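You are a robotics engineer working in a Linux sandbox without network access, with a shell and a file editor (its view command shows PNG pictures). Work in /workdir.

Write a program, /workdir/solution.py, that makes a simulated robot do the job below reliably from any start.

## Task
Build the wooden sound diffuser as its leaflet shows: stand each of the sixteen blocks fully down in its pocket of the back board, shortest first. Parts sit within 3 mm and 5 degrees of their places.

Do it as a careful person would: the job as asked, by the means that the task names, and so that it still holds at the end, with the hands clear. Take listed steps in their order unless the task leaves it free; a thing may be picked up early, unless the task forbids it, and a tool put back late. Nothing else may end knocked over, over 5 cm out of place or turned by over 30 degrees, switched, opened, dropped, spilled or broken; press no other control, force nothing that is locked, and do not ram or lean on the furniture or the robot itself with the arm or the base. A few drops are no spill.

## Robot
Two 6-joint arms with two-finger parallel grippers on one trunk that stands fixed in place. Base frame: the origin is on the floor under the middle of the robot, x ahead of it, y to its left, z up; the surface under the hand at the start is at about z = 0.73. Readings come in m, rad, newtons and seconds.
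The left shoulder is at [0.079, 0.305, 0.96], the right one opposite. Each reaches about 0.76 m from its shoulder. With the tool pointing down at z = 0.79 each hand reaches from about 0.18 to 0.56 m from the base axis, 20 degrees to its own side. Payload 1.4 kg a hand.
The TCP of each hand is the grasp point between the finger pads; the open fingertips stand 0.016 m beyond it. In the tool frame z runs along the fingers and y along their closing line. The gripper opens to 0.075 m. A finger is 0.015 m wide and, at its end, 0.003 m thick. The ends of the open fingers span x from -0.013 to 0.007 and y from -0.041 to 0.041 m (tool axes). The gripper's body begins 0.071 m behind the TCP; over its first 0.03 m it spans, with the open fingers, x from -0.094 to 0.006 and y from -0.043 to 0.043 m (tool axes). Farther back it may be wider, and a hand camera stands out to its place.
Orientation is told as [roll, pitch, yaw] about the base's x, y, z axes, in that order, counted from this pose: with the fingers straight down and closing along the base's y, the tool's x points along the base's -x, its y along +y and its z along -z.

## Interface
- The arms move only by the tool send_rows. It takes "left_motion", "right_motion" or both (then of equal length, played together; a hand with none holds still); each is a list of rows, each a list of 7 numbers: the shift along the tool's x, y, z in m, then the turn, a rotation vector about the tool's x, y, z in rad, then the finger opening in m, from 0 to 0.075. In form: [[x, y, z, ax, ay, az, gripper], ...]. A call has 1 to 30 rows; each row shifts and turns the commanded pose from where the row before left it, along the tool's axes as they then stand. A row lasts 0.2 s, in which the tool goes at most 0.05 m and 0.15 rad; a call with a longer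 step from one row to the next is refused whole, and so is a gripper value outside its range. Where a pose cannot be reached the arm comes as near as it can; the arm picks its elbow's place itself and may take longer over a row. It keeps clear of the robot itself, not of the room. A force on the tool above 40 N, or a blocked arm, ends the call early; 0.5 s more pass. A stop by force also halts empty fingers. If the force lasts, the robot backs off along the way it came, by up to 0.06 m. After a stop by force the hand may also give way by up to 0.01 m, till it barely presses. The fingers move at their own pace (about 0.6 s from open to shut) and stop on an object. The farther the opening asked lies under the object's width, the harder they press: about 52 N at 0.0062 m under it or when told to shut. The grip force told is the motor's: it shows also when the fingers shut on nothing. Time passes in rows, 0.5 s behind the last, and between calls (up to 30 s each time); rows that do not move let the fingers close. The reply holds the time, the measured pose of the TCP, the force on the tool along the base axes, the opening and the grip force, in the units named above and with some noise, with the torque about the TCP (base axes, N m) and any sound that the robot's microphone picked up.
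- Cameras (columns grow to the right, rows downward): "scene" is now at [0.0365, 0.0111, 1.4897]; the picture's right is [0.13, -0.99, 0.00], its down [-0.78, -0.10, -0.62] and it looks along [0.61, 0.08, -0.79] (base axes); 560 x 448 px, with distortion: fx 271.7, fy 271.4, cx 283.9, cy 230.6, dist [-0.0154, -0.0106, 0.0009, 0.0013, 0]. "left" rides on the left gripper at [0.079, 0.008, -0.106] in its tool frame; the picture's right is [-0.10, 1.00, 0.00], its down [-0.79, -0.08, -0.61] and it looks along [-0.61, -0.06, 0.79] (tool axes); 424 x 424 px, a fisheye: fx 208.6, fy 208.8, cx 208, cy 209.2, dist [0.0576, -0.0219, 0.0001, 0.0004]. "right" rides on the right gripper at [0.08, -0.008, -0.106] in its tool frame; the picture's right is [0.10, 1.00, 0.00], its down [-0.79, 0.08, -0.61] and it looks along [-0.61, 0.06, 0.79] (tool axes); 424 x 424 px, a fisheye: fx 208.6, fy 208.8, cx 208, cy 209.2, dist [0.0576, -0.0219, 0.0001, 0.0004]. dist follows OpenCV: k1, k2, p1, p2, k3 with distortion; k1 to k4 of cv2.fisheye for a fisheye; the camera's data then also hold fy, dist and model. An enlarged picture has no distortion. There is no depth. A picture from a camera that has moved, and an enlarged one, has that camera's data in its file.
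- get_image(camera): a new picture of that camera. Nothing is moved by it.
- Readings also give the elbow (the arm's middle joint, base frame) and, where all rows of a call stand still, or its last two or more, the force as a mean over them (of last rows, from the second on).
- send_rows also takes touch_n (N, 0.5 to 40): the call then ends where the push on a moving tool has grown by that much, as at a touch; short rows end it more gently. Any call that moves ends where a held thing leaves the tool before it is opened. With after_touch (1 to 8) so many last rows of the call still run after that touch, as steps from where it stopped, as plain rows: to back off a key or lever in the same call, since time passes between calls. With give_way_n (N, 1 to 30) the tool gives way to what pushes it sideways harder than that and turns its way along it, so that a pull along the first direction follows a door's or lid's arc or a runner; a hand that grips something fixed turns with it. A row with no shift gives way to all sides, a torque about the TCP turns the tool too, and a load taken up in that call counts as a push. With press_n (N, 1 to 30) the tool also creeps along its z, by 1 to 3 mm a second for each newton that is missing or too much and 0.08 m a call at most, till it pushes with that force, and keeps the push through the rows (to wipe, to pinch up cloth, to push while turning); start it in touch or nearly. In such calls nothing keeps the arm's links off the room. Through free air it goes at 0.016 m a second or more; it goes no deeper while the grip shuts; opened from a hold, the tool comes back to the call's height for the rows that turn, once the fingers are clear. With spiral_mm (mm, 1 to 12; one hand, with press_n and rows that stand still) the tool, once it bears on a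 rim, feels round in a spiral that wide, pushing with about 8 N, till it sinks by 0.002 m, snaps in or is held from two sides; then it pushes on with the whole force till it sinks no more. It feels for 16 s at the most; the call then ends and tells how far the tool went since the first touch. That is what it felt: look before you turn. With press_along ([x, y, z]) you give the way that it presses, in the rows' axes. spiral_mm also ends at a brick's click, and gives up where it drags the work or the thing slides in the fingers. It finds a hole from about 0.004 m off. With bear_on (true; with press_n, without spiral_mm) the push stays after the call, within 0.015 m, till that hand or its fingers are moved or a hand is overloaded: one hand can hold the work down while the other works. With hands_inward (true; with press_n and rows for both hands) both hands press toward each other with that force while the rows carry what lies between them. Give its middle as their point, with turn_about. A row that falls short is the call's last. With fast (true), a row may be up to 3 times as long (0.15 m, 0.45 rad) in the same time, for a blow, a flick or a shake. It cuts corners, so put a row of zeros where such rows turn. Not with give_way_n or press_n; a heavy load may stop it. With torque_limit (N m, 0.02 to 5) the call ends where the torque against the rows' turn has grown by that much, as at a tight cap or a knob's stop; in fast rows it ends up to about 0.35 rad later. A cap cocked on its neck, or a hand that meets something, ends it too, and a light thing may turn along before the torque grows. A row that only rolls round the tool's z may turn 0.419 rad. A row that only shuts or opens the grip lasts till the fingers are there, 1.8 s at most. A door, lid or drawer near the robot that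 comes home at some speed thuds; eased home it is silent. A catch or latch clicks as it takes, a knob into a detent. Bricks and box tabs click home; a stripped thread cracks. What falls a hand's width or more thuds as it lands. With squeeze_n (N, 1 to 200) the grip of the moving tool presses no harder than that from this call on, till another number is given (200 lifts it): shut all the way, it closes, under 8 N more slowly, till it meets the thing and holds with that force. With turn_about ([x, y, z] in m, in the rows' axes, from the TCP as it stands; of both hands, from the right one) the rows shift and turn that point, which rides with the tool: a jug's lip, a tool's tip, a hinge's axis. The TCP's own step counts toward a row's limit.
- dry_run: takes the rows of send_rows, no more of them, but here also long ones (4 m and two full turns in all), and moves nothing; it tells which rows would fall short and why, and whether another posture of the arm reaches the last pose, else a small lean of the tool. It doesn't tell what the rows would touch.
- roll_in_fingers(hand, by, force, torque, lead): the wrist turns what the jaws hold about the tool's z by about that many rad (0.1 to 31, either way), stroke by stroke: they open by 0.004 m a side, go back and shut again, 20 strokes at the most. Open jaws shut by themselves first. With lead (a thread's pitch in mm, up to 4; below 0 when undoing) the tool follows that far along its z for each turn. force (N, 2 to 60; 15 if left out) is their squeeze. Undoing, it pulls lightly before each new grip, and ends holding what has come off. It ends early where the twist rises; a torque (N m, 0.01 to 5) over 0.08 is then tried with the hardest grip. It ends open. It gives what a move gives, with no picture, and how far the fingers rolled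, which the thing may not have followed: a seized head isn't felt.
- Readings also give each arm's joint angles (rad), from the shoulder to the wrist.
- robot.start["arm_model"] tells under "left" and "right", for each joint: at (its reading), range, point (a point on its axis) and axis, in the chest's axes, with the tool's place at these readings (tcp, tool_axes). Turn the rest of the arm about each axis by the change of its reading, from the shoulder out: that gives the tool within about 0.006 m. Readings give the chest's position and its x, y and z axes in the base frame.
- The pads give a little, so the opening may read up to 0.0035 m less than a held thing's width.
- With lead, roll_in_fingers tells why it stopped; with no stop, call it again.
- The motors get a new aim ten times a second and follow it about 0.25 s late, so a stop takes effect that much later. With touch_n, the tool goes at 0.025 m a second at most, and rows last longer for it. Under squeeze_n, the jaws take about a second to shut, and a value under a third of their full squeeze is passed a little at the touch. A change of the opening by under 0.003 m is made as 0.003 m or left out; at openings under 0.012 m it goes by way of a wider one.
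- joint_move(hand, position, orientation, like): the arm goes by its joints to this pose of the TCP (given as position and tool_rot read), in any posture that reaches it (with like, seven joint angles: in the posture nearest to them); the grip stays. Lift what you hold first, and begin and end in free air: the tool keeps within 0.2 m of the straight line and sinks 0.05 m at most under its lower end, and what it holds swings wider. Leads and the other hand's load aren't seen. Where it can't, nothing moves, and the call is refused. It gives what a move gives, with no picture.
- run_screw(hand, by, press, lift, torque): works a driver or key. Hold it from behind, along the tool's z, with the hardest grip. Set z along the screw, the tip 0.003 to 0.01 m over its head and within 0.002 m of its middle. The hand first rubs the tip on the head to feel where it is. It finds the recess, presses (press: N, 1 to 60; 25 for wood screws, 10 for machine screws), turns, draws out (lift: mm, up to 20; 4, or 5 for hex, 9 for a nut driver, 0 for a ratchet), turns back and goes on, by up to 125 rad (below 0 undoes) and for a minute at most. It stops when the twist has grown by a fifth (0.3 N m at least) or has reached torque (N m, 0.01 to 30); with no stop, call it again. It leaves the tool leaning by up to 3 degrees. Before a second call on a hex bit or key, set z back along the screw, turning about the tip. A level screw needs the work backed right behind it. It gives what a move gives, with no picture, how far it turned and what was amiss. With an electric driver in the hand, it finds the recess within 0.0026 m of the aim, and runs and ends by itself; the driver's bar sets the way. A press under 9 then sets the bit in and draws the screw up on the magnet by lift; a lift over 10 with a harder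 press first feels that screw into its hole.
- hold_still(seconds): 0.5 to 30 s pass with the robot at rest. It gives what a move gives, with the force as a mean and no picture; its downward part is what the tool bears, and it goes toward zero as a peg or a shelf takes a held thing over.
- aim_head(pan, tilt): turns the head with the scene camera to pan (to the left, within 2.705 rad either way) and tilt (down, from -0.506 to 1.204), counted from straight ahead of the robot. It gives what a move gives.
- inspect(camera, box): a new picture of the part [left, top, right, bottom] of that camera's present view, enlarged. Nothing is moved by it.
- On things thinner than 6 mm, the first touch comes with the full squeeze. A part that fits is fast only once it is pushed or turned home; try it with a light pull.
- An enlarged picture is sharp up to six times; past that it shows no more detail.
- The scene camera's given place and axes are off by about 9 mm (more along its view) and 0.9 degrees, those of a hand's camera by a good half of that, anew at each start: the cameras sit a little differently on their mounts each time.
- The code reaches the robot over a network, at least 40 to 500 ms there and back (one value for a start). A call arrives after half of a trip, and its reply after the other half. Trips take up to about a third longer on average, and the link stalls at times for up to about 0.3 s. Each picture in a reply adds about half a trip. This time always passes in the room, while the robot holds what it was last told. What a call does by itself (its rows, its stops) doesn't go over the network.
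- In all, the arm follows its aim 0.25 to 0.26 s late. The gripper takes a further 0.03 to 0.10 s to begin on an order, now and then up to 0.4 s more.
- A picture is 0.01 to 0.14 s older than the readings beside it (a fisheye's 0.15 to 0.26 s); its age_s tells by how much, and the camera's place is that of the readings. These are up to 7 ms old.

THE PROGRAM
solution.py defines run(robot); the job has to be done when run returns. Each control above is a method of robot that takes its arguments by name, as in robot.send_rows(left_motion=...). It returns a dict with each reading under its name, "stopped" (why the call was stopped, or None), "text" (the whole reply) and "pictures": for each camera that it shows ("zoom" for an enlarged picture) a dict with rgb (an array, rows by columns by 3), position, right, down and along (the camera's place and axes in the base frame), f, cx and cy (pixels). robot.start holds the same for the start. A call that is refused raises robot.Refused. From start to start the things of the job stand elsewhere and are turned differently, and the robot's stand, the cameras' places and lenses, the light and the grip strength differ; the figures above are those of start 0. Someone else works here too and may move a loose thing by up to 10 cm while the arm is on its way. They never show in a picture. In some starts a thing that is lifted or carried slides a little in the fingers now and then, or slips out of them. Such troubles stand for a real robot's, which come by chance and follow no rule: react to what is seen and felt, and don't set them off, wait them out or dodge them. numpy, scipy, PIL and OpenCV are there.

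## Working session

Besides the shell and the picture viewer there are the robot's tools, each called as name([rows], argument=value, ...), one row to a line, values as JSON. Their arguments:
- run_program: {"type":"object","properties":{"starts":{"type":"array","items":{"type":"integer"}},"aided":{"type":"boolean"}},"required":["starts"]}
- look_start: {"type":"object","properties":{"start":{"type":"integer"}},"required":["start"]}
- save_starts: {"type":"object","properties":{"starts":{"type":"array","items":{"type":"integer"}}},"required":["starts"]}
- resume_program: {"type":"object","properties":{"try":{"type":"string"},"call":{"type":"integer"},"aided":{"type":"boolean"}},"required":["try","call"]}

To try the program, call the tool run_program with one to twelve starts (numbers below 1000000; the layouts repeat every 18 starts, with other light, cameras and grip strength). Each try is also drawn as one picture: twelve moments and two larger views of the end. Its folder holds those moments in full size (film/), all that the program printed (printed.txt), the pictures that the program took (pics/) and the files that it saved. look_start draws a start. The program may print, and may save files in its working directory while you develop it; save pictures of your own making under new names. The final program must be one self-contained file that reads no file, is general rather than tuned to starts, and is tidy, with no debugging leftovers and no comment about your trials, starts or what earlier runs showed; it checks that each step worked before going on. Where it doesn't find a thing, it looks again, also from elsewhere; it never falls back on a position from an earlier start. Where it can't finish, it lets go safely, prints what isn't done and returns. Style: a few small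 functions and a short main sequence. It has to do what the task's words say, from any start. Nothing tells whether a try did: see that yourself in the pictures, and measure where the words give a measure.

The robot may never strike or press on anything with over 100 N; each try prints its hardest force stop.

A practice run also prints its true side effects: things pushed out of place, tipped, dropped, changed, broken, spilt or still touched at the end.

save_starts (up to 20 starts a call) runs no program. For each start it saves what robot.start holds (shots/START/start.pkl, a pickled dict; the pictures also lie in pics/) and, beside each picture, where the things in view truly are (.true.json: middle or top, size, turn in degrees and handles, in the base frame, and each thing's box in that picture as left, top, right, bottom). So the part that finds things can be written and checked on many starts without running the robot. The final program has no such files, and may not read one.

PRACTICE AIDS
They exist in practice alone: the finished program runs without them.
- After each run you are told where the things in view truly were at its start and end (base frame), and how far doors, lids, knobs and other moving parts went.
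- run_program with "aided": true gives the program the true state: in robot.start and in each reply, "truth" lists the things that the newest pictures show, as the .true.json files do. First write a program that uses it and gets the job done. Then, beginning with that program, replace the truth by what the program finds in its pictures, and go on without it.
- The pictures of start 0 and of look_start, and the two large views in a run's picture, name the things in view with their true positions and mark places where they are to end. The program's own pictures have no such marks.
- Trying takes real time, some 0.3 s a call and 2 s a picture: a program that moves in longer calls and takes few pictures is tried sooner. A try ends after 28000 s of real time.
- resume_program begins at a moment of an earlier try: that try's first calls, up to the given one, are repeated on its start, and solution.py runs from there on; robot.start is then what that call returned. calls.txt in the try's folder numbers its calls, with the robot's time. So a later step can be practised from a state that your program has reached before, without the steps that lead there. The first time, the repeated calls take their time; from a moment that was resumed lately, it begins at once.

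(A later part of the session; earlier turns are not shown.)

View /workdir/runs/040_start546/film.png

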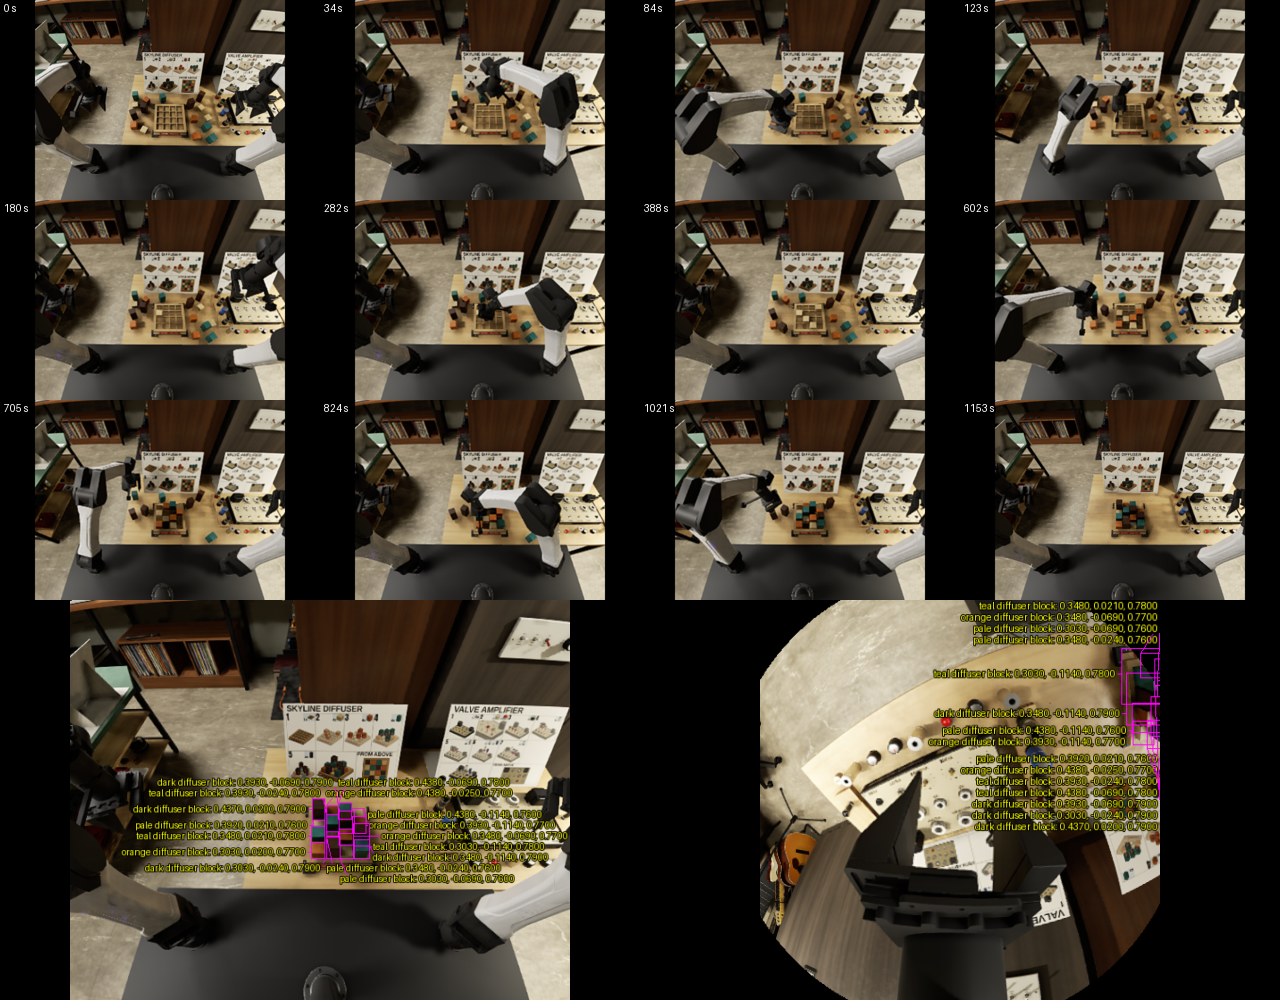

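View /workdir/runs/040_start548/film.png

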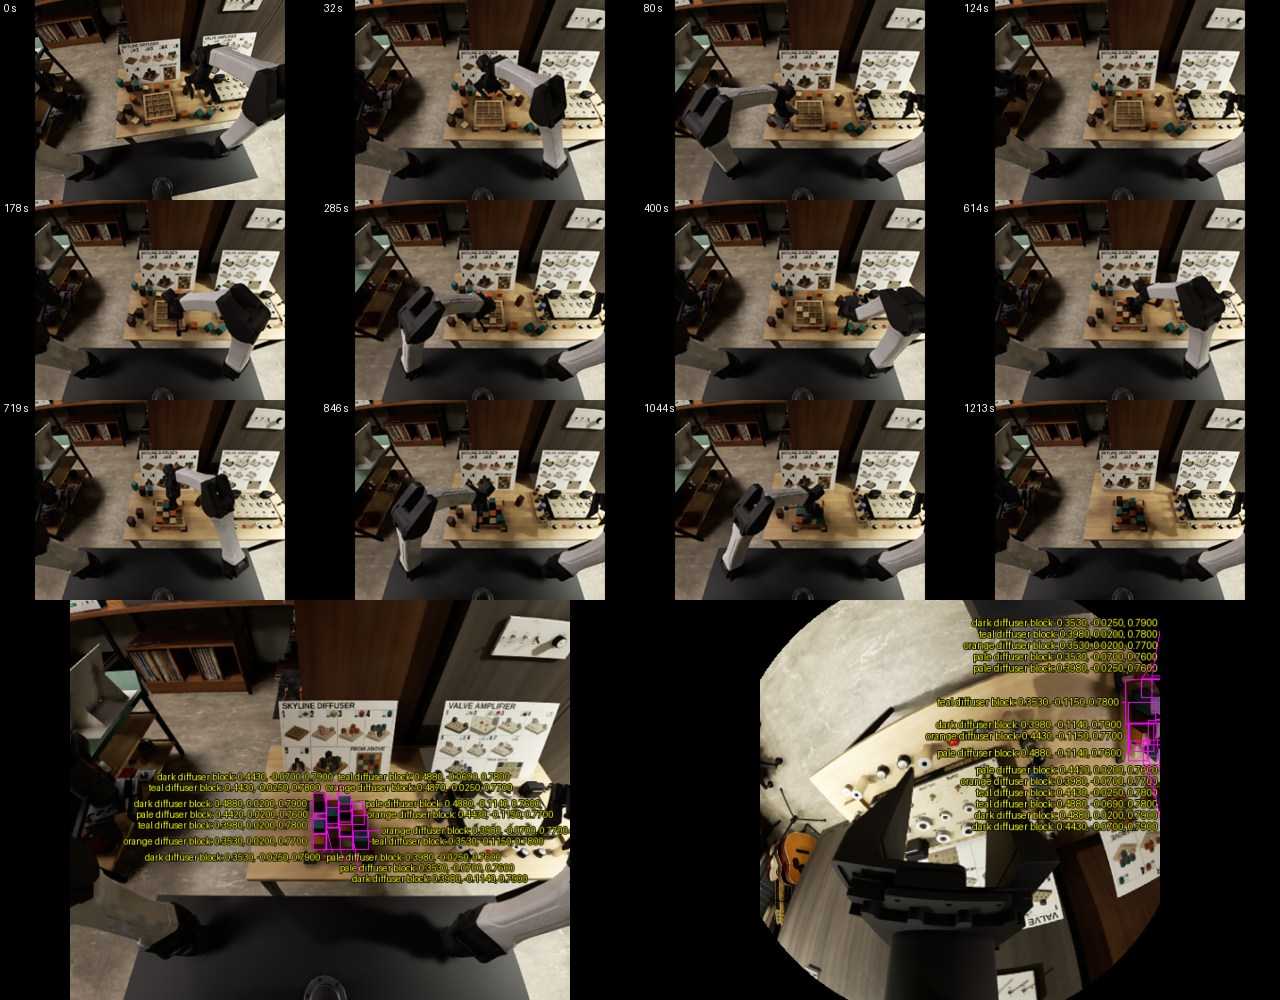

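run_program(starts=[552,553,554,555,556,557,561,575,579,590,597,611])

```text
start 552: the program ran to its end; ended at 829 s after 540 calls; force stops 0; side effects: none; picture: runs/041_start552/film.png
truly, at the start (base frame, m): pale diffuser block middle [0.382, -0.229, 0.745], turned 117.0 degrees; pale diffuser block middle [0.371, 0.2, 0.745], turned -89.0 degrees; pale diffuser block middle [0.243, 0.207, 0.745], turned 42.0 degrees; pale diffuser block middle [0.535, -0.147, 0.745], turned 142.0 degrees; orange diffuser block middle [0.498, 0.121, 0.755], turned -72.0 degrees; orange diffuser block middle [0.249, -0.312, 0.755], turned 46.0 degrees; orange diffuser block middle [0.521, -0.32, 0.755], turned 95.0 degrees; orange diffuser block middle [0.536, 0.02, 0.755], turned 65.0 degrees; teal diffuser block middle [0.518, 0.206, 0.765], turned 30.0 degrees; teal diffuser block middle [0.256, -0.215, 0.765], turned 102.0 degrees; teal diffuser block middle [0.399, -0.33, 0.765], turned -108.0 degrees; teal diffuser block middle [0.387, 0.139, 0.765], turned 92.0 degrees; dark diffuser block middle [0.494, -0.252, 0.775], turned -173.0 degrees; dark diffuser block middle [0.324, 0.123, 0.775], turned -103.0 degrees; dark diffuser block middle [0.228, 0.13, 0.775], turned -91.0 degrees; dark diffuser block middle [0.544, -0.052, 0.775], turned -82.0 degrees
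truly, at the end (base frame, m): pale diffuser block middle [0.348, -0.025, 0.76], turned 0.0 degrees; pale diffuser block middle [0.303, -0.07, 0.76], turned 90.0 degrees; pale diffuser block middle [0.393, 0.02, 0.76], turned 0.0 degrees; pale diffuser block middle [0.437, -0.114, 0.76], turned 180.0 degrees; orange diffuser block middle [0.437, -0.025, 0.77], turned 0.0 degrees; orange diffuser block middle [0.348, -0.069, 0.77], turned 180.0 degrees; orange diffuser block middle [0.393, -0.114, 0.77], turned -180.0 degrees; orange diffuser block middle [0.303, 0.02, 0.77], turned 90.0 degrees; teal diffuser block middle [0.348, 0.02, 0.78], turned 0.0 degrees; teal diffuser block middle [0.393, -0.025, 0.78], turned 0.0 degrees; teal diffuser block middle [0.438, -0.07, 0.78], turned -90.0 degrees; teal diffuser block middle [0.303, -0.114, 0.78], turned -1.0 degrees; dark diffuser block middle [0.392, -0.069, 0.79], turned -180.0 degrees; dark diffuser block middle [0.437, 0.02, 0.79], turned -90.0 degrees; dark diffuser block middle [0.303, -0.024, 0.79], turned -180.0 degrees; dark diffuser block middle [0.348, -0.114, 0.79], turned 0.0 degrees
All sixteen blocks are in their pockets.

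start 553: the program ran to its end; ended at 1351 s after 729 calls; force stops 0; side effects: none; picture: runs/041_start553/film.png
truly, at the start (base frame, m): pale diffuser block middle [0.306, -0.293, 0.745], turned 172.0 degrees; pale diffuser block middle [0.424, 0.131, 0.745], turned -91.0 degrees; pale diffuser block middle [0.361, 0.184, 0.745], turned 167.0 degrees; pale diffuser block middle [0.591, 0.17, 0.745], turned -163.0 degrees; orange diffuser block middle [0.522, 0.156, 0.755], turned -29.0 degrees; orange diffuser block middle [0.61, -0.336, 0.755], turned -90.0 degrees; orange diffuser block middle [0.505, -0.304, 0.755], turned -14.0 degrees; orange diffuser block middle [0.592, -0.007, 0.755], turned -90.0 degrees; teal diffuser block middle [0.432, 0.199, 0.765], turned 21.0 degrees; teal diffuser block middle [0.585, -0.075, 0.765], turned 164.0 degrees; teal diffuser block middle [0.562, -0.161, 0.765], turned -102.0 degrees; teal diffuser block middle [0.586, 0.083, 0.765], turned -66.0 degrees; dark diffuser block middle [0.377, -0.207, 0.775], turned 116.0 degrees; dark diffuser block middle [0.287, 0.118, 0.775], turned 155.0 degrees; dark diffuser block middle [0.356, 0.113, 0.775], turned -86.0 degrees; dark diffuser block middle [0.491, -0.209, 0.775], turned -91.0 degrees
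truly, at the end (base frame, m): pale diffuser block middle [0.487, -0.114, 0.76], turned 180.0 degrees; pale diffuser block middle [0.398, -0.025, 0.76], turned -180.0 degrees; pale diffuser block middle [0.443, 0.02, 0.76], turned 90.0 degrees; pale diffuser block middle [0.354, -0.07, 0.76], turned -90.0 degrees; orange diffuser block middle [0.398, -0.07, 0.77], turned -90.0 degrees; orange diffuser block middle [0.353, 0.02, 0.77], turned 90.0 degrees; orange diffuser block middle [0.443, -0.115, 0.77], turned -90.0 degrees; orange diffuser block middle [0.488, -0.025, 0.77], turned -90.0 degrees; teal diffuser block middle [0.398, 0.02, 0.78], turned -90.0 degrees; teal diffuser block middle [0.442, -0.025, 0.78], turned -180.0 degrees; teal diffuser block middle [0.488, -0.069, 0.78], turned -90.0 degrees; teal diffuser block middle [0.353, -0.115, 0.78], turned -90.0 degrees; dark diffuser block middle [0.443, -0.07, 0.79], turned -90.0 degrees; dark diffuser block middle [0.353, -0.025, 0.79], turned 90.0 degrees; dark diffuser block middle [0.488, 0.02, 0.79], turned -90.0 degrees; dark diffuser block middle [0.398, -0.114, 0.79], turned -90.0 degrees
Trying anew: stopped in row 15 (left hand): the held thing left the tool; the commanded pose is now the measured one.
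All sixteen blocks are in their pockets.

start 554: the program ran to its end; ended at 1116 s after 612 calls; force stops 0; side effects: none; picture: runs/041_start554/film.png
truly, at the start (base frame, m): pale diffuser block middle [0.384, -0.2, 0.745], turned -86.0 degrees; pale diffuser block middle [0.268, 0.197, 0.745], turned 70.0 degrees; pale diffuser block middle [0.311, 0.112, 0.745], turned -109.0 degrees; pale diffuser block middle [0.456, -0.2, 0.745], turned 118.0 degrees; orange diffuser block middle [0.51, 0.18, 0.755], turned -62.0 degrees; orange diffuser block middle [0.432, -0.314, 0.755], turned 0.0 degrees; orange diffuser block middle [0.305, -0.362, 0.755], turned 46.0 degrees; orange diffuser block middle [0.491, 0.114, 0.755], turned -176.0 degrees; teal diffuser block middle [0.617, 0.214, 0.765], turned 8.0 degrees; teal diffuser block middle [0.574, -0.295, 0.765], turned 113.0 degrees; teal diffuser block middle [0.306, -0.224, 0.765], turned -162.0 degrees; teal diffuser block middle [0.583, -0.015, 0.765], turned 77.0 degrees; dark diffuser block middle [0.5, -0.286, 0.775], turned -4.0 degrees; dark diffuser block middle [0.425, 0.201, 0.775], turned -146.0 degrees; dark diffuser block middle [0.407, 0.116, 0.775], turned 169.0 degrees; dark diffuser block middle [0.557, -0.222, 0.775], turned 61.0 degrees
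truly, at the end (base frame, m): pale diffuser block middle [0.353, -0.069, 0.76], turned -90.0 degrees; pale diffuser block middle [0.442, 0.02, 0.76], turned 90.0 degrees; pale diffuser block middle [0.488, -0.114, 0.76], turned -90.0 degrees; pale diffuser block middle [0.398, -0.025, 0.76], turned -179.0 degrees; orange diffuser block middle [0.353, 0.02, 0.77], turned -90.0 degrees; orange diffuser block middle [0.398, -0.069, 0.77], turned 90.0 degrees; orange diffuser block middle [0.443, -0.114, 0.77], turned 90.0 degrees; orange diffuser block middle [0.488, -0.024, 0.77], turned -180.0 degrees; teal diffuser block middle [0.353, -0.114, 0.78], turned -90.0 degrees; teal diffuser block middle [0.488, -0.069, 0.78], turned -180.0 degrees; teal diffuser block middle [0.443, -0.024, 0.78], turned -180.0 degrees; teal diffuser block middle [0.398, 0.02, 0.78], turned 90.0 degrees; dark diffuser block middle [0.398, -0.114, 0.79], turned 0.0 degrees; dark diffuser block middle [0.488, 0.021, 0.79], turned -90.0 degrees; dark diffuser block middle [0.353, -0.025, 0.79], turned -180.0 degrees; dark diffuser block middle [0.442, -0.069, 0.79], turned 90.0 degrees
Trying anew: the fingers do not get down beside the block.
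All sixteen blocks are in their pockets.

start 555: the program ran to its end; ended at 867 s after 561 calls; force stops 0; side effects: none; picture: runs/041_start555/film.png
truly, at the start (base frame, m): pale diffuser block middle [0.352, -0.144, 0.745], turned -82.0 degrees; pale diffuser block middle [0.359, 0.25, 0.745], turned -34.0 degrees; pale diffuser block middle [0.284, 0.226, 0.745], turned 117.0 degrees; pale diffuser block middle [0.233, -0.171, 0.745], turned 3.0 degrees; orange diffuser block middle [0.49, 0.244, 0.755], turned 33.0 degrees; orange diffuser block middle [0.386, -0.233, 0.755], turned 136.0 degrees; orange diffuser block middle [0.189, -0.258, 0.755], turned -10.0 degrees; orange diffuser block middle [0.473, 0.004, 0.755], turned 140.0 degrees; teal diffuser block middle [0.412, 0.169, 0.765], turned -30.0 degrees; teal diffuser block middle [0.491, -0.108, 0.765], turned 155.0 degrees; teal diffuser block middle [0.29, -0.227, 0.765], turned 87.0 degrees; teal diffuser block middle [0.491, 0.126, 0.765], turned 155.0 degrees; dark diffuser block middle [0.48, -0.188, 0.775], turned 49.0 degrees; dark diffuser block middle [0.333, 0.156, 0.775], turned 133.0 degrees; dark diffuser block middle [0.197, 0.182, 0.775], turned -25.0 degrees; dark diffuser block middle [0.482, -0.276, 0.775], turned 142.0 degrees
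truly, at the end (base frame, m): pale diffuser block middle [0.252, -0.02, 0.76], turned -90.0 degrees; pale diffuser block middle [0.387, -0.064, 0.76], turned -90.0 degrees; pale diffuser block middle [0.343, 0.07, 0.76], turned 90.0 degrees; pale diffuser block middle [0.298, 0.025, 0.76], turned 1.0 degrees; orange diffuser block middle [0.342, -0.065, 0.77], turned 0.0 degrees; orange diffuser block middle [0.253, 0.07, 0.77], turned -90.0 degrees; orange diffuser block middle [0.297, -0.02, 0.77], turned 90.0 degrees; orange diffuser block middle [0.387, 0.025, 0.77], turned 180.0 degrees; teal diffuser block middle [0.253, -0.065, 0.78], turned -90.0 degrees; teal diffuser block middle [0.387, -0.019, 0.78], turned 180.0 degrees; teal diffuser block middle [0.342, 0.025, 0.78], turned 0.0 degrees; teal diffuser block middle [0.297, 0.07, 0.78], turned -180.0 degrees; dark diffuser block middle [0.297, -0.064, 0.79], turned 0.0 degrees; dark diffuser block middle [0.387, 0.07, 0.79], turned 180.0 degrees; dark diffuser block middle [0.252, 0.026, 0.79], turned 0.0 degrees; dark diffuser block middle [0.342, -0.02, 0.79], turned 179.0 degrees
All sixteen blocks are in their pockets.

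start 556: the program ran to its end; ended at 1269 s after 652 calls; force stops 0; side effects: none; picture: runs/041_start556/film.png
truly, at the start (base frame, m): pale diffuser block middle [0.455, -0.312, 0.745], turned -179.0 degrees; pale diffuser block middle [0.557, 0.12, 0.745], turned 87.0 degrees; pale diffuser block middle [0.507, 0.204, 0.745], turned -145.0 degrees; pale diffuser block middle [0.638, -0.133, 0.745], turned -63.0 degrees; orange diffuser block middle [0.347, 0.121, 0.755], turned 176.0 degrees; orange diffuser block middle [0.56, -0.252, 0.755], turned -89.0 degrees; orange diffuser block middle [0.376, -0.224, 0.755], turned -119.0 degrees; orange diffuser block middle [0.621, -0.035, 0.755], turned -114.0 degrees; teal diffuser block middle [0.623, 0.123, 0.765], turned 19.0 degrees; teal diffuser block middle [0.496, -0.215, 0.765], turned -13.0 degrees; teal diffuser block middle [0.38, -0.313, 0.765], turned -127.0 degrees; teal diffuser block middle [0.413, 0.204, 0.765], turned 159.0 degrees; dark diffuser block middle [0.577, -0.316, 0.775], turned -37.0 degrees; dark diffuser block middle [0.486, 0.129, 0.775], turned 144.0 degrees; dark diffuser block middle [0.41, 0.127, 0.775], turned -72.0 degrees; dark diffuser block middle [0.705, -0.325, 0.775], turned -23.0 degrees
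truly, at the end (base frame, m): pale diffuser block middle [0.538, -0.114, 0.76], turned 179.0 degrees; pale diffuser block middle [0.492, 0.02, 0.76], turned 90.0 degrees; pale diffuser block middle [0.403, -0.069, 0.76], turned -180.0 degrees; pale diffuser block middle [0.448, -0.024, 0.76], turned -90.0 degrees; orange diffuser block middle [0.448, -0.07, 0.77], turned -180.0 degrees; orange diffuser block middle [0.493, -0.114, 0.77], turned -90.0 degrees; orange diffuser block middle [0.403, 0.02, 0.77], turned -90.0 degrees; orange diffuser block middle [0.538, -0.025, 0.77], turned -90.0 degrees; teal diffuser block middle [0.403, -0.114, 0.78], turned -90.0 degrees; teal diffuser block middle [0.538, -0.069, 0.78], turned 0.0 degrees; teal diffuser block middle [0.493, -0.024, 0.78], turned -90.0 degrees; teal diffuser block middle [0.448, 0.02, 0.78], turned 89.0 degrees; dark diffuser block middle [0.493, -0.069, 0.79], turned 1.0 degrees; dark diffuser block middle [0.403, -0.025, 0.79], turned 89.0 degrees; dark diffuser block middle [0.448, -0.115, 0.79], turned -90.0 degrees; dark diffuser block middle [0.537, 0.02, 0.79], turned 90.0 degrees
Trying anew: stopped in row 8 (right hand): the held thing left the tool; the commanded pose is now the measured one.
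All sixteen blocks are in their pockets.

start 557: the program ran to its end; ended at 1027 s after 644 calls; force stops 0; side effects: none; picture: runs/041_start557/film.png
truly, at the start (base frame, m): pale diffuser block middle [0.409, -0.206, 0.745], turned -84.0 degrees; pale diffuser block middle [0.329, 0.153, 0.745], turned -179.0 degrees; pale diffuser block middle [0.199, 0.214, 0.745], turned 0.0 degrees; pale diffuser block middle [0.49, -0.33, 0.745], turned 74.0 degrees; orange diffuser block middle [0.483, 0.036, 0.755], turned -155.0 degrees; orange diffuser block middle [0.255, -0.321, 0.755], turned 63.0 degrees; orange diffuser block middle [0.491, -0.26, 0.755], turned -137.0 degrees; orange diffuser block middle [0.493, 0.143, 0.755], turned 96.0 degrees; teal diffuser block middle [0.397, 0.13, 0.765], turned -98.0 degrees; teal diffuser block middle [0.356, -0.294, 0.765], turned 34.0 degrees; teal diffuser block middle [0.26, -0.235, 0.765], turned -5.0 degrees; teal diffuser block middle [0.456, 0.204, 0.765], turned -7.0 degrees; dark diffuser block middle [0.338, -0.216, 0.775], turned -96.0 degrees; dark diffuser block middle [0.483, -0.092, 0.775], turned 120.0 degrees; dark diffuser block middle [0.259, 0.134, 0.775], turned 170.0 degrees; dark diffuser block middle [0.483, -0.163, 0.775], turned -65.0 degrees
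truly, at the end (base frame, m): pale diffuser block middle [0.253, -0.069, 0.76], turned 0.0 degrees; pale diffuser block middle [0.342, 0.02, 0.76], turned 91.0 degrees; pale diffuser block middle [0.297, -0.025, 0.76], turned 0.0 degrees; pale diffuser block middle [0.387, -0.114, 0.76], turned 0.0 degrees; orange diffuser block middle [0.387, -0.025, 0.77], turned 180.0 degrees; orange diffuser block middle [0.253, 0.02, 0.77], turned 90.0 degrees; orange diffuser block middle [0.342, -0.114, 0.77], turned -90.0 degrees; orange diffuser block middle [0.298, -0.069, 0.77], turned 90.0 degrees; teal diffuser block middle [0.298, 0.02, 0.78], turned -90.0 degrees; teal diffuser block middle [0.342, -0.025, 0.78], turned 90.0 degrees; teal diffuser block middle [0.388, -0.069, 0.78], turned 90.0 degrees; teal diffuser block middle [0.253, -0.115, 0.78], turned -90.0 degrees; dark diffuser block middle [0.343, -0.069, 0.79], turned -90.0 degrees; dark diffuser block middle [0.387, 0.02, 0.79], turned 180.0 degrees; dark diffuser block middle [0.253, -0.025, 0.79], turned 90.0 degrees; dark diffuser block middle [0.297, -0.114, 0.79], turned 0.0 degrees
All sixteen blocks are in their pockets.

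start 561: the program ran to its end; ended at 1002 s after 642 calls; force stops 0; side effects: none; picture: runs/041_start561/film.png
truly, at the start (base frame, m): pale diffuser block middle [0.314, -0.106, 0.745], turned -77.0 degrees; pale diffuser block middle [0.477, 0.15, 0.745], turned -114.0 degrees; pale diffuser block middle [0.387, 0.221, 0.745], turned -116.0 degrees; pale diffuser block middle [0.48, -0.207, 0.745], turned 136.0 degrees; orange diffuser block middle [0.541, 0.267, 0.755], turned 25.0 degrees; orange diffuser block middle [0.622, -0.17, 0.755], turned -32.0 degrees; orange diffuser block middle [0.619, -0.28, 0.755], turned -120.0 degrees; orange diffuser block middle [0.627, 0.041, 0.755], turned -95.0 degrees; teal diffuser block middle [0.544, 0.2, 0.765], turned -96.0 degrees; teal diffuser block middle [0.367, 0.143, 0.765], turned -180.0 degrees; teal diffuser block middle [0.345, -0.219, 0.765], turned -73.0 degrees; teal diffuser block middle [0.632, 0.101, 0.765], turned -1.0 degrees; dark diffuser block middle [0.553, -0.166, 0.775], turned -19.0 degrees; dark diffuser block middle [0.477, 0.222, 0.775], turned -90.0 degrees; dark diffuser block middle [0.615, 0.224, 0.775], turned 66.0 degrees; dark diffuser block middle [0.634, -0.034, 0.775], turned -83.0 degrees
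truly, at the end (base frame, m): pale diffuser block middle [0.403, -0.019, 0.76], turned -90.0 degrees; pale diffuser block middle [0.492, 0.07, 0.76], turned 0.0 degrees; pale diffuser block middle [0.448, 0.025, 0.76], turned -90.0 degrees; pale diffuser block middle [0.538, -0.064, 0.76], turned 90.0 degrees; orange diffuser block middle [0.403, 0.07, 0.77], turned -90.0 degrees; orange diffuser block middle [0.448, -0.02, 0.77], turned 90.0 degrees; orange diffuser block middle [0.493, -0.064, 0.77], turned -91.0 degrees; orange diffuser block middle [0.538, 0.025, 0.77], turned -90.0 degrees; teal diffuser block middle [0.403, -0.065, 0.78], turned 180.0 degrees; teal diffuser block middle [0.448, 0.07, 0.78], turned -90.0 degrees; teal diffuser block middle [0.538, -0.019, 0.78], turned 0.0 degrees; teal diffuser block middle [0.492, 0.025, 0.78], turned 90.0 degrees; dark diffuser block middle [0.448, -0.065, 0.79], turned 0.0 degrees; dark diffuser block middle [0.403, 0.025, 0.79], turned -180.0 degrees; dark diffuser block middle [0.538, 0.07, 0.79], turned 90.0 degrees; dark diffuser block middle [0.493, -0.019, 0.79], turned -90.0 degrees
Trying anew: the block is no longer where it was.
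All sixteen blocks are in their pockets.

start 575: the program ran to its end; ended at 2055 s after 1258 calls; force stops 0; side effects: none; picture: runs/041_start575/film.png
truly, at the start (base frame, m): pale diffuser block middle [0.409, -0.206, 0.745], turned -84.0 degrees; pale diffuser block middle [0.329, 0.153, 0.745], turned -179.0 degrees; pale diffuser block middle [0.199, 0.214, 0.745], turned 0.0 degrees; pale diffuser block middle [0.49, -0.33, 0.745], turned 74.0 degrees; orange diffuser block middle [0.483, 0.036, 0.755], turned -155.0 degrees; orange diffuser block middle [0.255, -0.32, 0.755], turned 63.0 degrees; orange diffuser block middle [0.491, -0.26, 0.755], turned -137.0 degrees; orange diffuser block middle [0.493, 0.143, 0.755], turned 96.0 degrees; teal diffuser block middle [0.397, 0.13, 0.765], turned -98.0 degrees; teal diffuser block middle [0.356, -0.294, 0.765], turned 34.0 degrees; teal diffuser block middle [0.26, -0.235, 0.765], turned -5.0 degrees; teal diffuser block middle [0.456, 0.204, 0.765], turned -7.0 degrees; dark diffuser block middle [0.338, -0.215, 0.775], turned -96.0 degrees; dark diffuser block middle [0.483, -0.091, 0.775], turned 120.0 degrees; dark diffuser block middle [0.259, 0.134, 0.775], turned 170.0 degrees; dark diffuser block middle [0.483, -0.163, 0.775], turned -65.0 degrees
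truly, at the end (base frame, m): pale diffuser block middle [0.253, -0.069, 0.76], turned 0.0 degrees; pale diffuser block middle [0.343, 0.02, 0.76], turned 91.0 degrees; pale diffuser block middle [0.159, 0.159, 0.745], turned 5.0 degrees; pale diffuser block middle [0.387, -0.115, 0.76], turned 0.0 degrees; orange diffuser block middle [0.483, 0.036, 0.755], turned -155.0 degrees; orange diffuser block middle [0.255, -0.32, 0.755], turned 63.0 degrees; orange diffuser block middle [0.491, -0.26, 0.755], turned -137.0 degrees; orange diffuser block middle [0.493, 0.143, 0.755], turned 96.0 degrees; teal diffuser block middle [0.397, 0.13, 0.765], turned -98.0 degrees; teal diffuser block middle [0.356, -0.294, 0.765], turned 34.0 degrees; teal diffuser block middle [0.26, -0.235, 0.765], turned -5.0 degrees; teal diffuser block middle [0.456, 0.204, 0.765], turned -7.0 degrees; dark diffuser block middle [0.338, -0.215, 0.775], turned -96.0 degrees; dark diffuser block middle [0.483, -0.091, 0.775], turned 120.0 degrees; dark diffuser block middle [0.336, 0.159, 0.775], turned 150.0 degrees; dark diffuser block middle [0.483, -0.163, 0.775], turned -65.0 degrees
Trying anew: the fingers do not hold the block.
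Trying anew: the fingers do not hold the block.
Not done: pockets still empty: pale 1, orange 4, teal 4, dark 4

start 579: the program ran to its end; ended at 995 s after 575 calls; force stops 0; side effects: none; picture: runs/041_start579/film.png
truly, at the start (base frame, m): pale diffuser block middle [0.314, -0.106, 0.745], turned -77.0 degrees; pale diffuser block middle [0.477, 0.15, 0.745], turned -114.0 degrees; pale diffuser block middle [0.387, 0.221, 0.745], turned -116.0 degrees; pale diffuser block middle [0.48, -0.207, 0.745], turned 136.0 degrees; orange diffuser block middle [0.541, 0.267, 0.755], turned 25.0 degrees; orange diffuser block middle [0.622, -0.17, 0.755], turned -32.0 degrees; orange diffuser block middle [0.619, -0.28, 0.755], turned -120.0 degrees; orange diffuser block middle [0.627, 0.041, 0.755], turned -95.0 degrees; teal diffuser block middle [0.544, 0.2, 0.765], turned -96.0 degrees; teal diffuser block middle [0.367, 0.143, 0.765], turned -180.0 degrees; teal diffuser block middle [0.345, -0.219, 0.765], turned -73.0 degrees; teal diffuser block middle [0.632, 0.101, 0.765], turned -1.0 degrees; dark diffuser block middle [0.553, -0.166, 0.775], turned -19.0 degrees; dark diffuser block middle [0.477, 0.222, 0.775], turned -90.0 degrees; dark diffuser block middle [0.615, 0.224, 0.775], turned 66.0 degrees; dark diffuser block middle [0.634, -0.034, 0.775], turned -83.0 degrees
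truly, at the end (base frame, m): pale diffuser block middle [0.403, -0.019, 0.76], turned -90.0 degrees; pale diffuser block middle [0.493, 0.07, 0.76], turned 0.0 degrees; pale diffuser block middle [0.448, 0.025, 0.76], turned -90.0 degrees; pale diffuser block middle [0.537, -0.065, 0.76], turned 90.0 degrees; orange diffuser block middle [0.403, 0.07, 0.77], turned -90.0 degrees; orange diffuser block middle [0.538, 0.025, 0.77], turned -90.0 degrees; orange diffuser block middle [0.493, -0.064, 0.77], turned -90.0 degrees; orange diffuser block middle [0.448, -0.02, 0.77], turned -91.0 degrees; teal diffuser block middle [0.493, 0.025, 0.78], turned -90.0 degrees; teal diffuser block middle [0.448, 0.07, 0.78], turned -90.0 degrees; teal diffuser block middle [0.538, -0.019, 0.78], turned -90.0 degrees; teal diffuser block middle [0.403, -0.064, 0.78], turned 179.0 degrees; dark diffuser block middle [0.448, -0.064, 0.79], turned 0.0 degrees; dark diffuser block middle [0.403, 0.025, 0.79], turned 180.0 degrees; dark diffuser block middle [0.537, 0.07, 0.79], turned 90.0 degrees; dark diffuser block middle [0.493, -0.019, 0.79], turned -90.0 degrees
All sixteen blocks are in their pockets.

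start 590: the program ran to its end; ended at 2099 s after 1384 calls; force stops 0; side effects: wd dark1 on the floor; picture: runs/041_start590/film.png
truly, at the start (base frame, m): pale diffuser block middle [0.384, -0.2, 0.745], turned -86.0 degrees; pale diffuser block middle [0.268, 0.197, 0.745], turned 70.0 degrees; pale diffuser block middle [0.311, 0.112, 0.745], turned -109.0 degrees; pale diffuser block middle [0.456, -0.2, 0.745], turned 118.0 degrees; orange diffuser block middle [0.51, 0.18, 0.755], turned -62.0 degrees; orange diffuser block middle [0.432, -0.314, 0.755], turned 0.0 degrees; orange diffuser block middle [0.305, -0.362, 0.755], turned 46.0 degrees; orange diffuser block middle [0.491, 0.114, 0.755], turned -176.0 degrees; teal diffuser block middle [0.617, 0.214, 0.765], turned 8.0 degrees; teal diffuser block middle [0.574, -0.295, 0.765], turned 113.0 degrees; teal diffuser block middle [0.306, -0.224, 0.765], turned -162.0 degrees; teal diffuser block middle [0.583, -0.015, 0.765], turned 77.0 degrees; dark diffuser block middle [0.5, -0.286, 0.775], turned -4.0 degrees; dark diffuser block middle [0.425, 0.201, 0.775], turned -146.0 degrees; dark diffuser block middle [0.407, 0.116, 0.775], turned 169.0 degrees; dark diffuser block middle [0.557, -0.222, 0.775], turned 61.0 degrees
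truly, at the end (base frame, m): pale diffuser block middle [0.397, -0.025, 0.76], turned -90.0 degrees; pale diffuser block middle [0.441, 0.02, 0.76], turned 90.0 degrees; pale diffuser block middle [0.352, -0.07, 0.76], turned -90.0 degrees; pale diffuser block middle [0.487, -0.114, 0.76], turned 180.0 degrees; orange diffuser block middle [0.396, -0.069, 0.77], turned -90.0 degrees; orange diffuser block middle [0.486, -0.025, 0.77], turned 0.0 degrees; orange diffuser block middle [0.442, -0.114, 0.77], turned 90.0 degrees; orange diffuser block middle [0.352, 0.02, 0.77], turned -91.0 degrees; teal diffuser block middle [0.352, -0.114, 0.78], turned -91.0 degrees; teal diffuser block middle [0.486, -0.069, 0.78], turned 180.0 degrees; teal diffuser block middle [0.441, -0.025, 0.78], turned -180.0 degrees; teal diffuser block middle [0.397, 0.02, 0.78], turned 89.0 degrees; dark diffuser block middle [0.397, -0.115, 0.79], turned 0.0 degrees; dark diffuser block middle [0.529, 0.465, 0.02], turned 151.0 degrees; dark diffuser block middle [0.352, -0.025, 0.79], turned 90.0 degrees; dark diffuser block middle [0.442, -0.07, 0.79], turned 90.0 degrees
Trying anew: stopped in row 7 (left hand): the held thing left the tool; the commanded pose is now the measured one.
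Not done: pockets still empty: dark 1

start 597: the program ran to its end; ended at 1029 s after 599 calls; force stops 0; side effects: none; picture: runs/041_start597/film.png
truly, at the start (base frame, m): pale diffuser block middle [0.314, -0.106, 0.745], turned -77.0 degrees; pale diffuser block middle [0.477, 0.15, 0.745], turned -114.0 degrees; pale diffuser block middle [0.387, 0.221, 0.745], turned -116.0 degrees; pale diffuser block middle [0.48, -0.207, 0.745], turned 136.0 degrees; orange diffuser block middle [0.541, 0.267, 0.755], turned 25.0 degrees; orange diffuser block middle [0.622, -0.17, 0.755], turned -32.0 degrees; orange diffuser block middle [0.619, -0.28, 0.755], turned -120.0 degrees; orange diffuser block middle [0.627, 0.041, 0.755], turned -95.0 degrees; teal diffuser block middle [0.544, 0.2, 0.765], turned -96.0 degrees; teal diffuser block middle [0.367, 0.143, 0.765], turned -180.0 degrees; teal diffuser block middle [0.345, -0.219, 0.765], turned -73.0 degrees; teal diffuser block middle [0.632, 0.101, 0.765], turned -1.0 degrees; dark diffuser block middle [0.553, -0.166, 0.775], turned -19.0 degrees; dark diffuser block middle [0.477, 0.222, 0.775], turned -90.0 degrees; dark diffuser block middle [0.615, 0.224, 0.775], turned 66.0 degrees; dark diffuser block middle [0.634, -0.034, 0.775], turned -83.0 degrees
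truly, at the end (base frame, m): pale diffuser block middle [0.403, -0.019, 0.76], turned -90.0 degrees; pale diffuser block middle [0.492, 0.07, 0.76], turned 0.0 degrees; pale diffuser block middle [0.448, 0.025, 0.76], turned -91.0 degrees; pale diffuser block middle [0.537, -0.064, 0.76], turned 90.0 degrees; orange diffuser block middle [0.403, 0.07, 0.77], turned -90.0 degrees; orange diffuser block middle [0.448, -0.019, 0.77], turned 90.0 degrees; orange diffuser block middle [0.493, -0.064, 0.77], turned -90.0 degrees; orange diffuser block middle [0.538, 0.025, 0.77], turned -90.0 degrees; teal diffuser block middle [0.493, 0.025, 0.78], turned -90.0 degrees; teal diffuser block middle [0.448, 0.07, 0.78], turned -90.0 degrees; teal diffuser block middle [0.538, -0.02, 0.78], turned -90.0 degrees; teal diffuser block middle [0.403, -0.064, 0.78], turned -90.0 degrees; dark diffuser block middle [0.448, -0.064, 0.79], turned 0.0 degrees; dark diffuser block middle [0.403, 0.025, 0.79], turned 180.0 degrees; dark diffuser block middle [0.538, 0.07, 0.79], turned 90.0 degrees; dark diffuser block middle [0.493, -0.02, 0.79], turned -91.0 degrees
All sixteen blocks are in their pockets.

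start 611: the program ran to its end; ended at 935 s after 586 calls; force stops 0; side effects: none; picture: runs/041_start611/film.png
truly, at the start (base frame, m): pale diffuser block middle [0.409, -0.206, 0.745], turned -84.0 degrees; pale diffuser block middle [0.329, 0.153, 0.745], turned -179.0 degrees; pale diffuser block middle [0.199, 0.214, 0.745], turned 0.0 degrees; pale diffuser block middle [0.49, -0.33, 0.745], turned 74.0 degrees; orange diffuser block middle [0.483, 0.036, 0.755], turned -155.0 degrees; orange diffuser block middle [0.255, -0.32, 0.755], turned 63.0 degrees; orange diffuser block middle [0.491, -0.26, 0.755], turned -137.0 degrees; orange diffuser block middle [0.493, 0.143, 0.755], turned 96.0 degrees; teal diffuser block middle [0.397, 0.13, 0.765], turned -98.0 degrees; teal diffuser block middle [0.356, -0.294, 0.765], turned 34.0 degrees; teal diffuser block middle [0.26, -0.235, 0.765], turned -5.0 degrees; teal diffuser block middle [0.456, 0.204, 0.765], turned -7.0 degrees; dark diffuser block middle [0.338, -0.215, 0.775], turned -96.0 degrees; dark diffuser block middle [0.483, -0.091, 0.775], turned 120.0 degrees; dark diffuser block middle [0.259, 0.134, 0.775], turned 170.0 degrees; dark diffuser block middle [0.483, -0.163, 0.775], turned -65.0 degrees
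truly, at the end (base frame, m): pale diffuser block middle [0.342, 0.021, 0.76], turned 0.0 degrees; pale diffuser block middle [0.387, -0.114, 0.76], turned 180.0 degrees; pale diffuser block middle [0.298, -0.025, 0.76], turned -90.0 degrees; pale diffuser block middle [0.253, -0.069, 0.76], turned 89.0 degrees; orange diffuser block middle [0.388, -0.024, 0.77], turned 180.0 degrees; orange diffuser block middle [0.343, -0.114, 0.77], turned 0.0 degrees; orange diffuser block middle [0.297, -0.07, 0.77], turned 0.0 degrees; orange diffuser block middle [0.253, 0.02, 0.77], turned 89.0 degrees; teal diffuser block middle [0.298, 0.02, 0.78], turned -90.0 degrees; teal diffuser block middle [0.343, -0.025, 0.78], turned 90.0 degrees; teal diffuser block middle [0.387, -0.07, 0.78], turned 90.0 degrees; teal diffuser block middle [0.253, -0.114, 0.78], turned -90.0 degrees; dark diffuser block middle [0.343, -0.069, 0.79], turned -90.0 degrees; dark diffuser block middle [0.388, 0.021, 0.79], turned 90.0 degrees; dark diffuser block middle [0.253, -0.025, 0.79], turned 90.0 degrees; dark diffuser block middle [0.297, -0.114, 0.79], turned 0.0 degrees
All sixteen blocks are in their pockets.
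```

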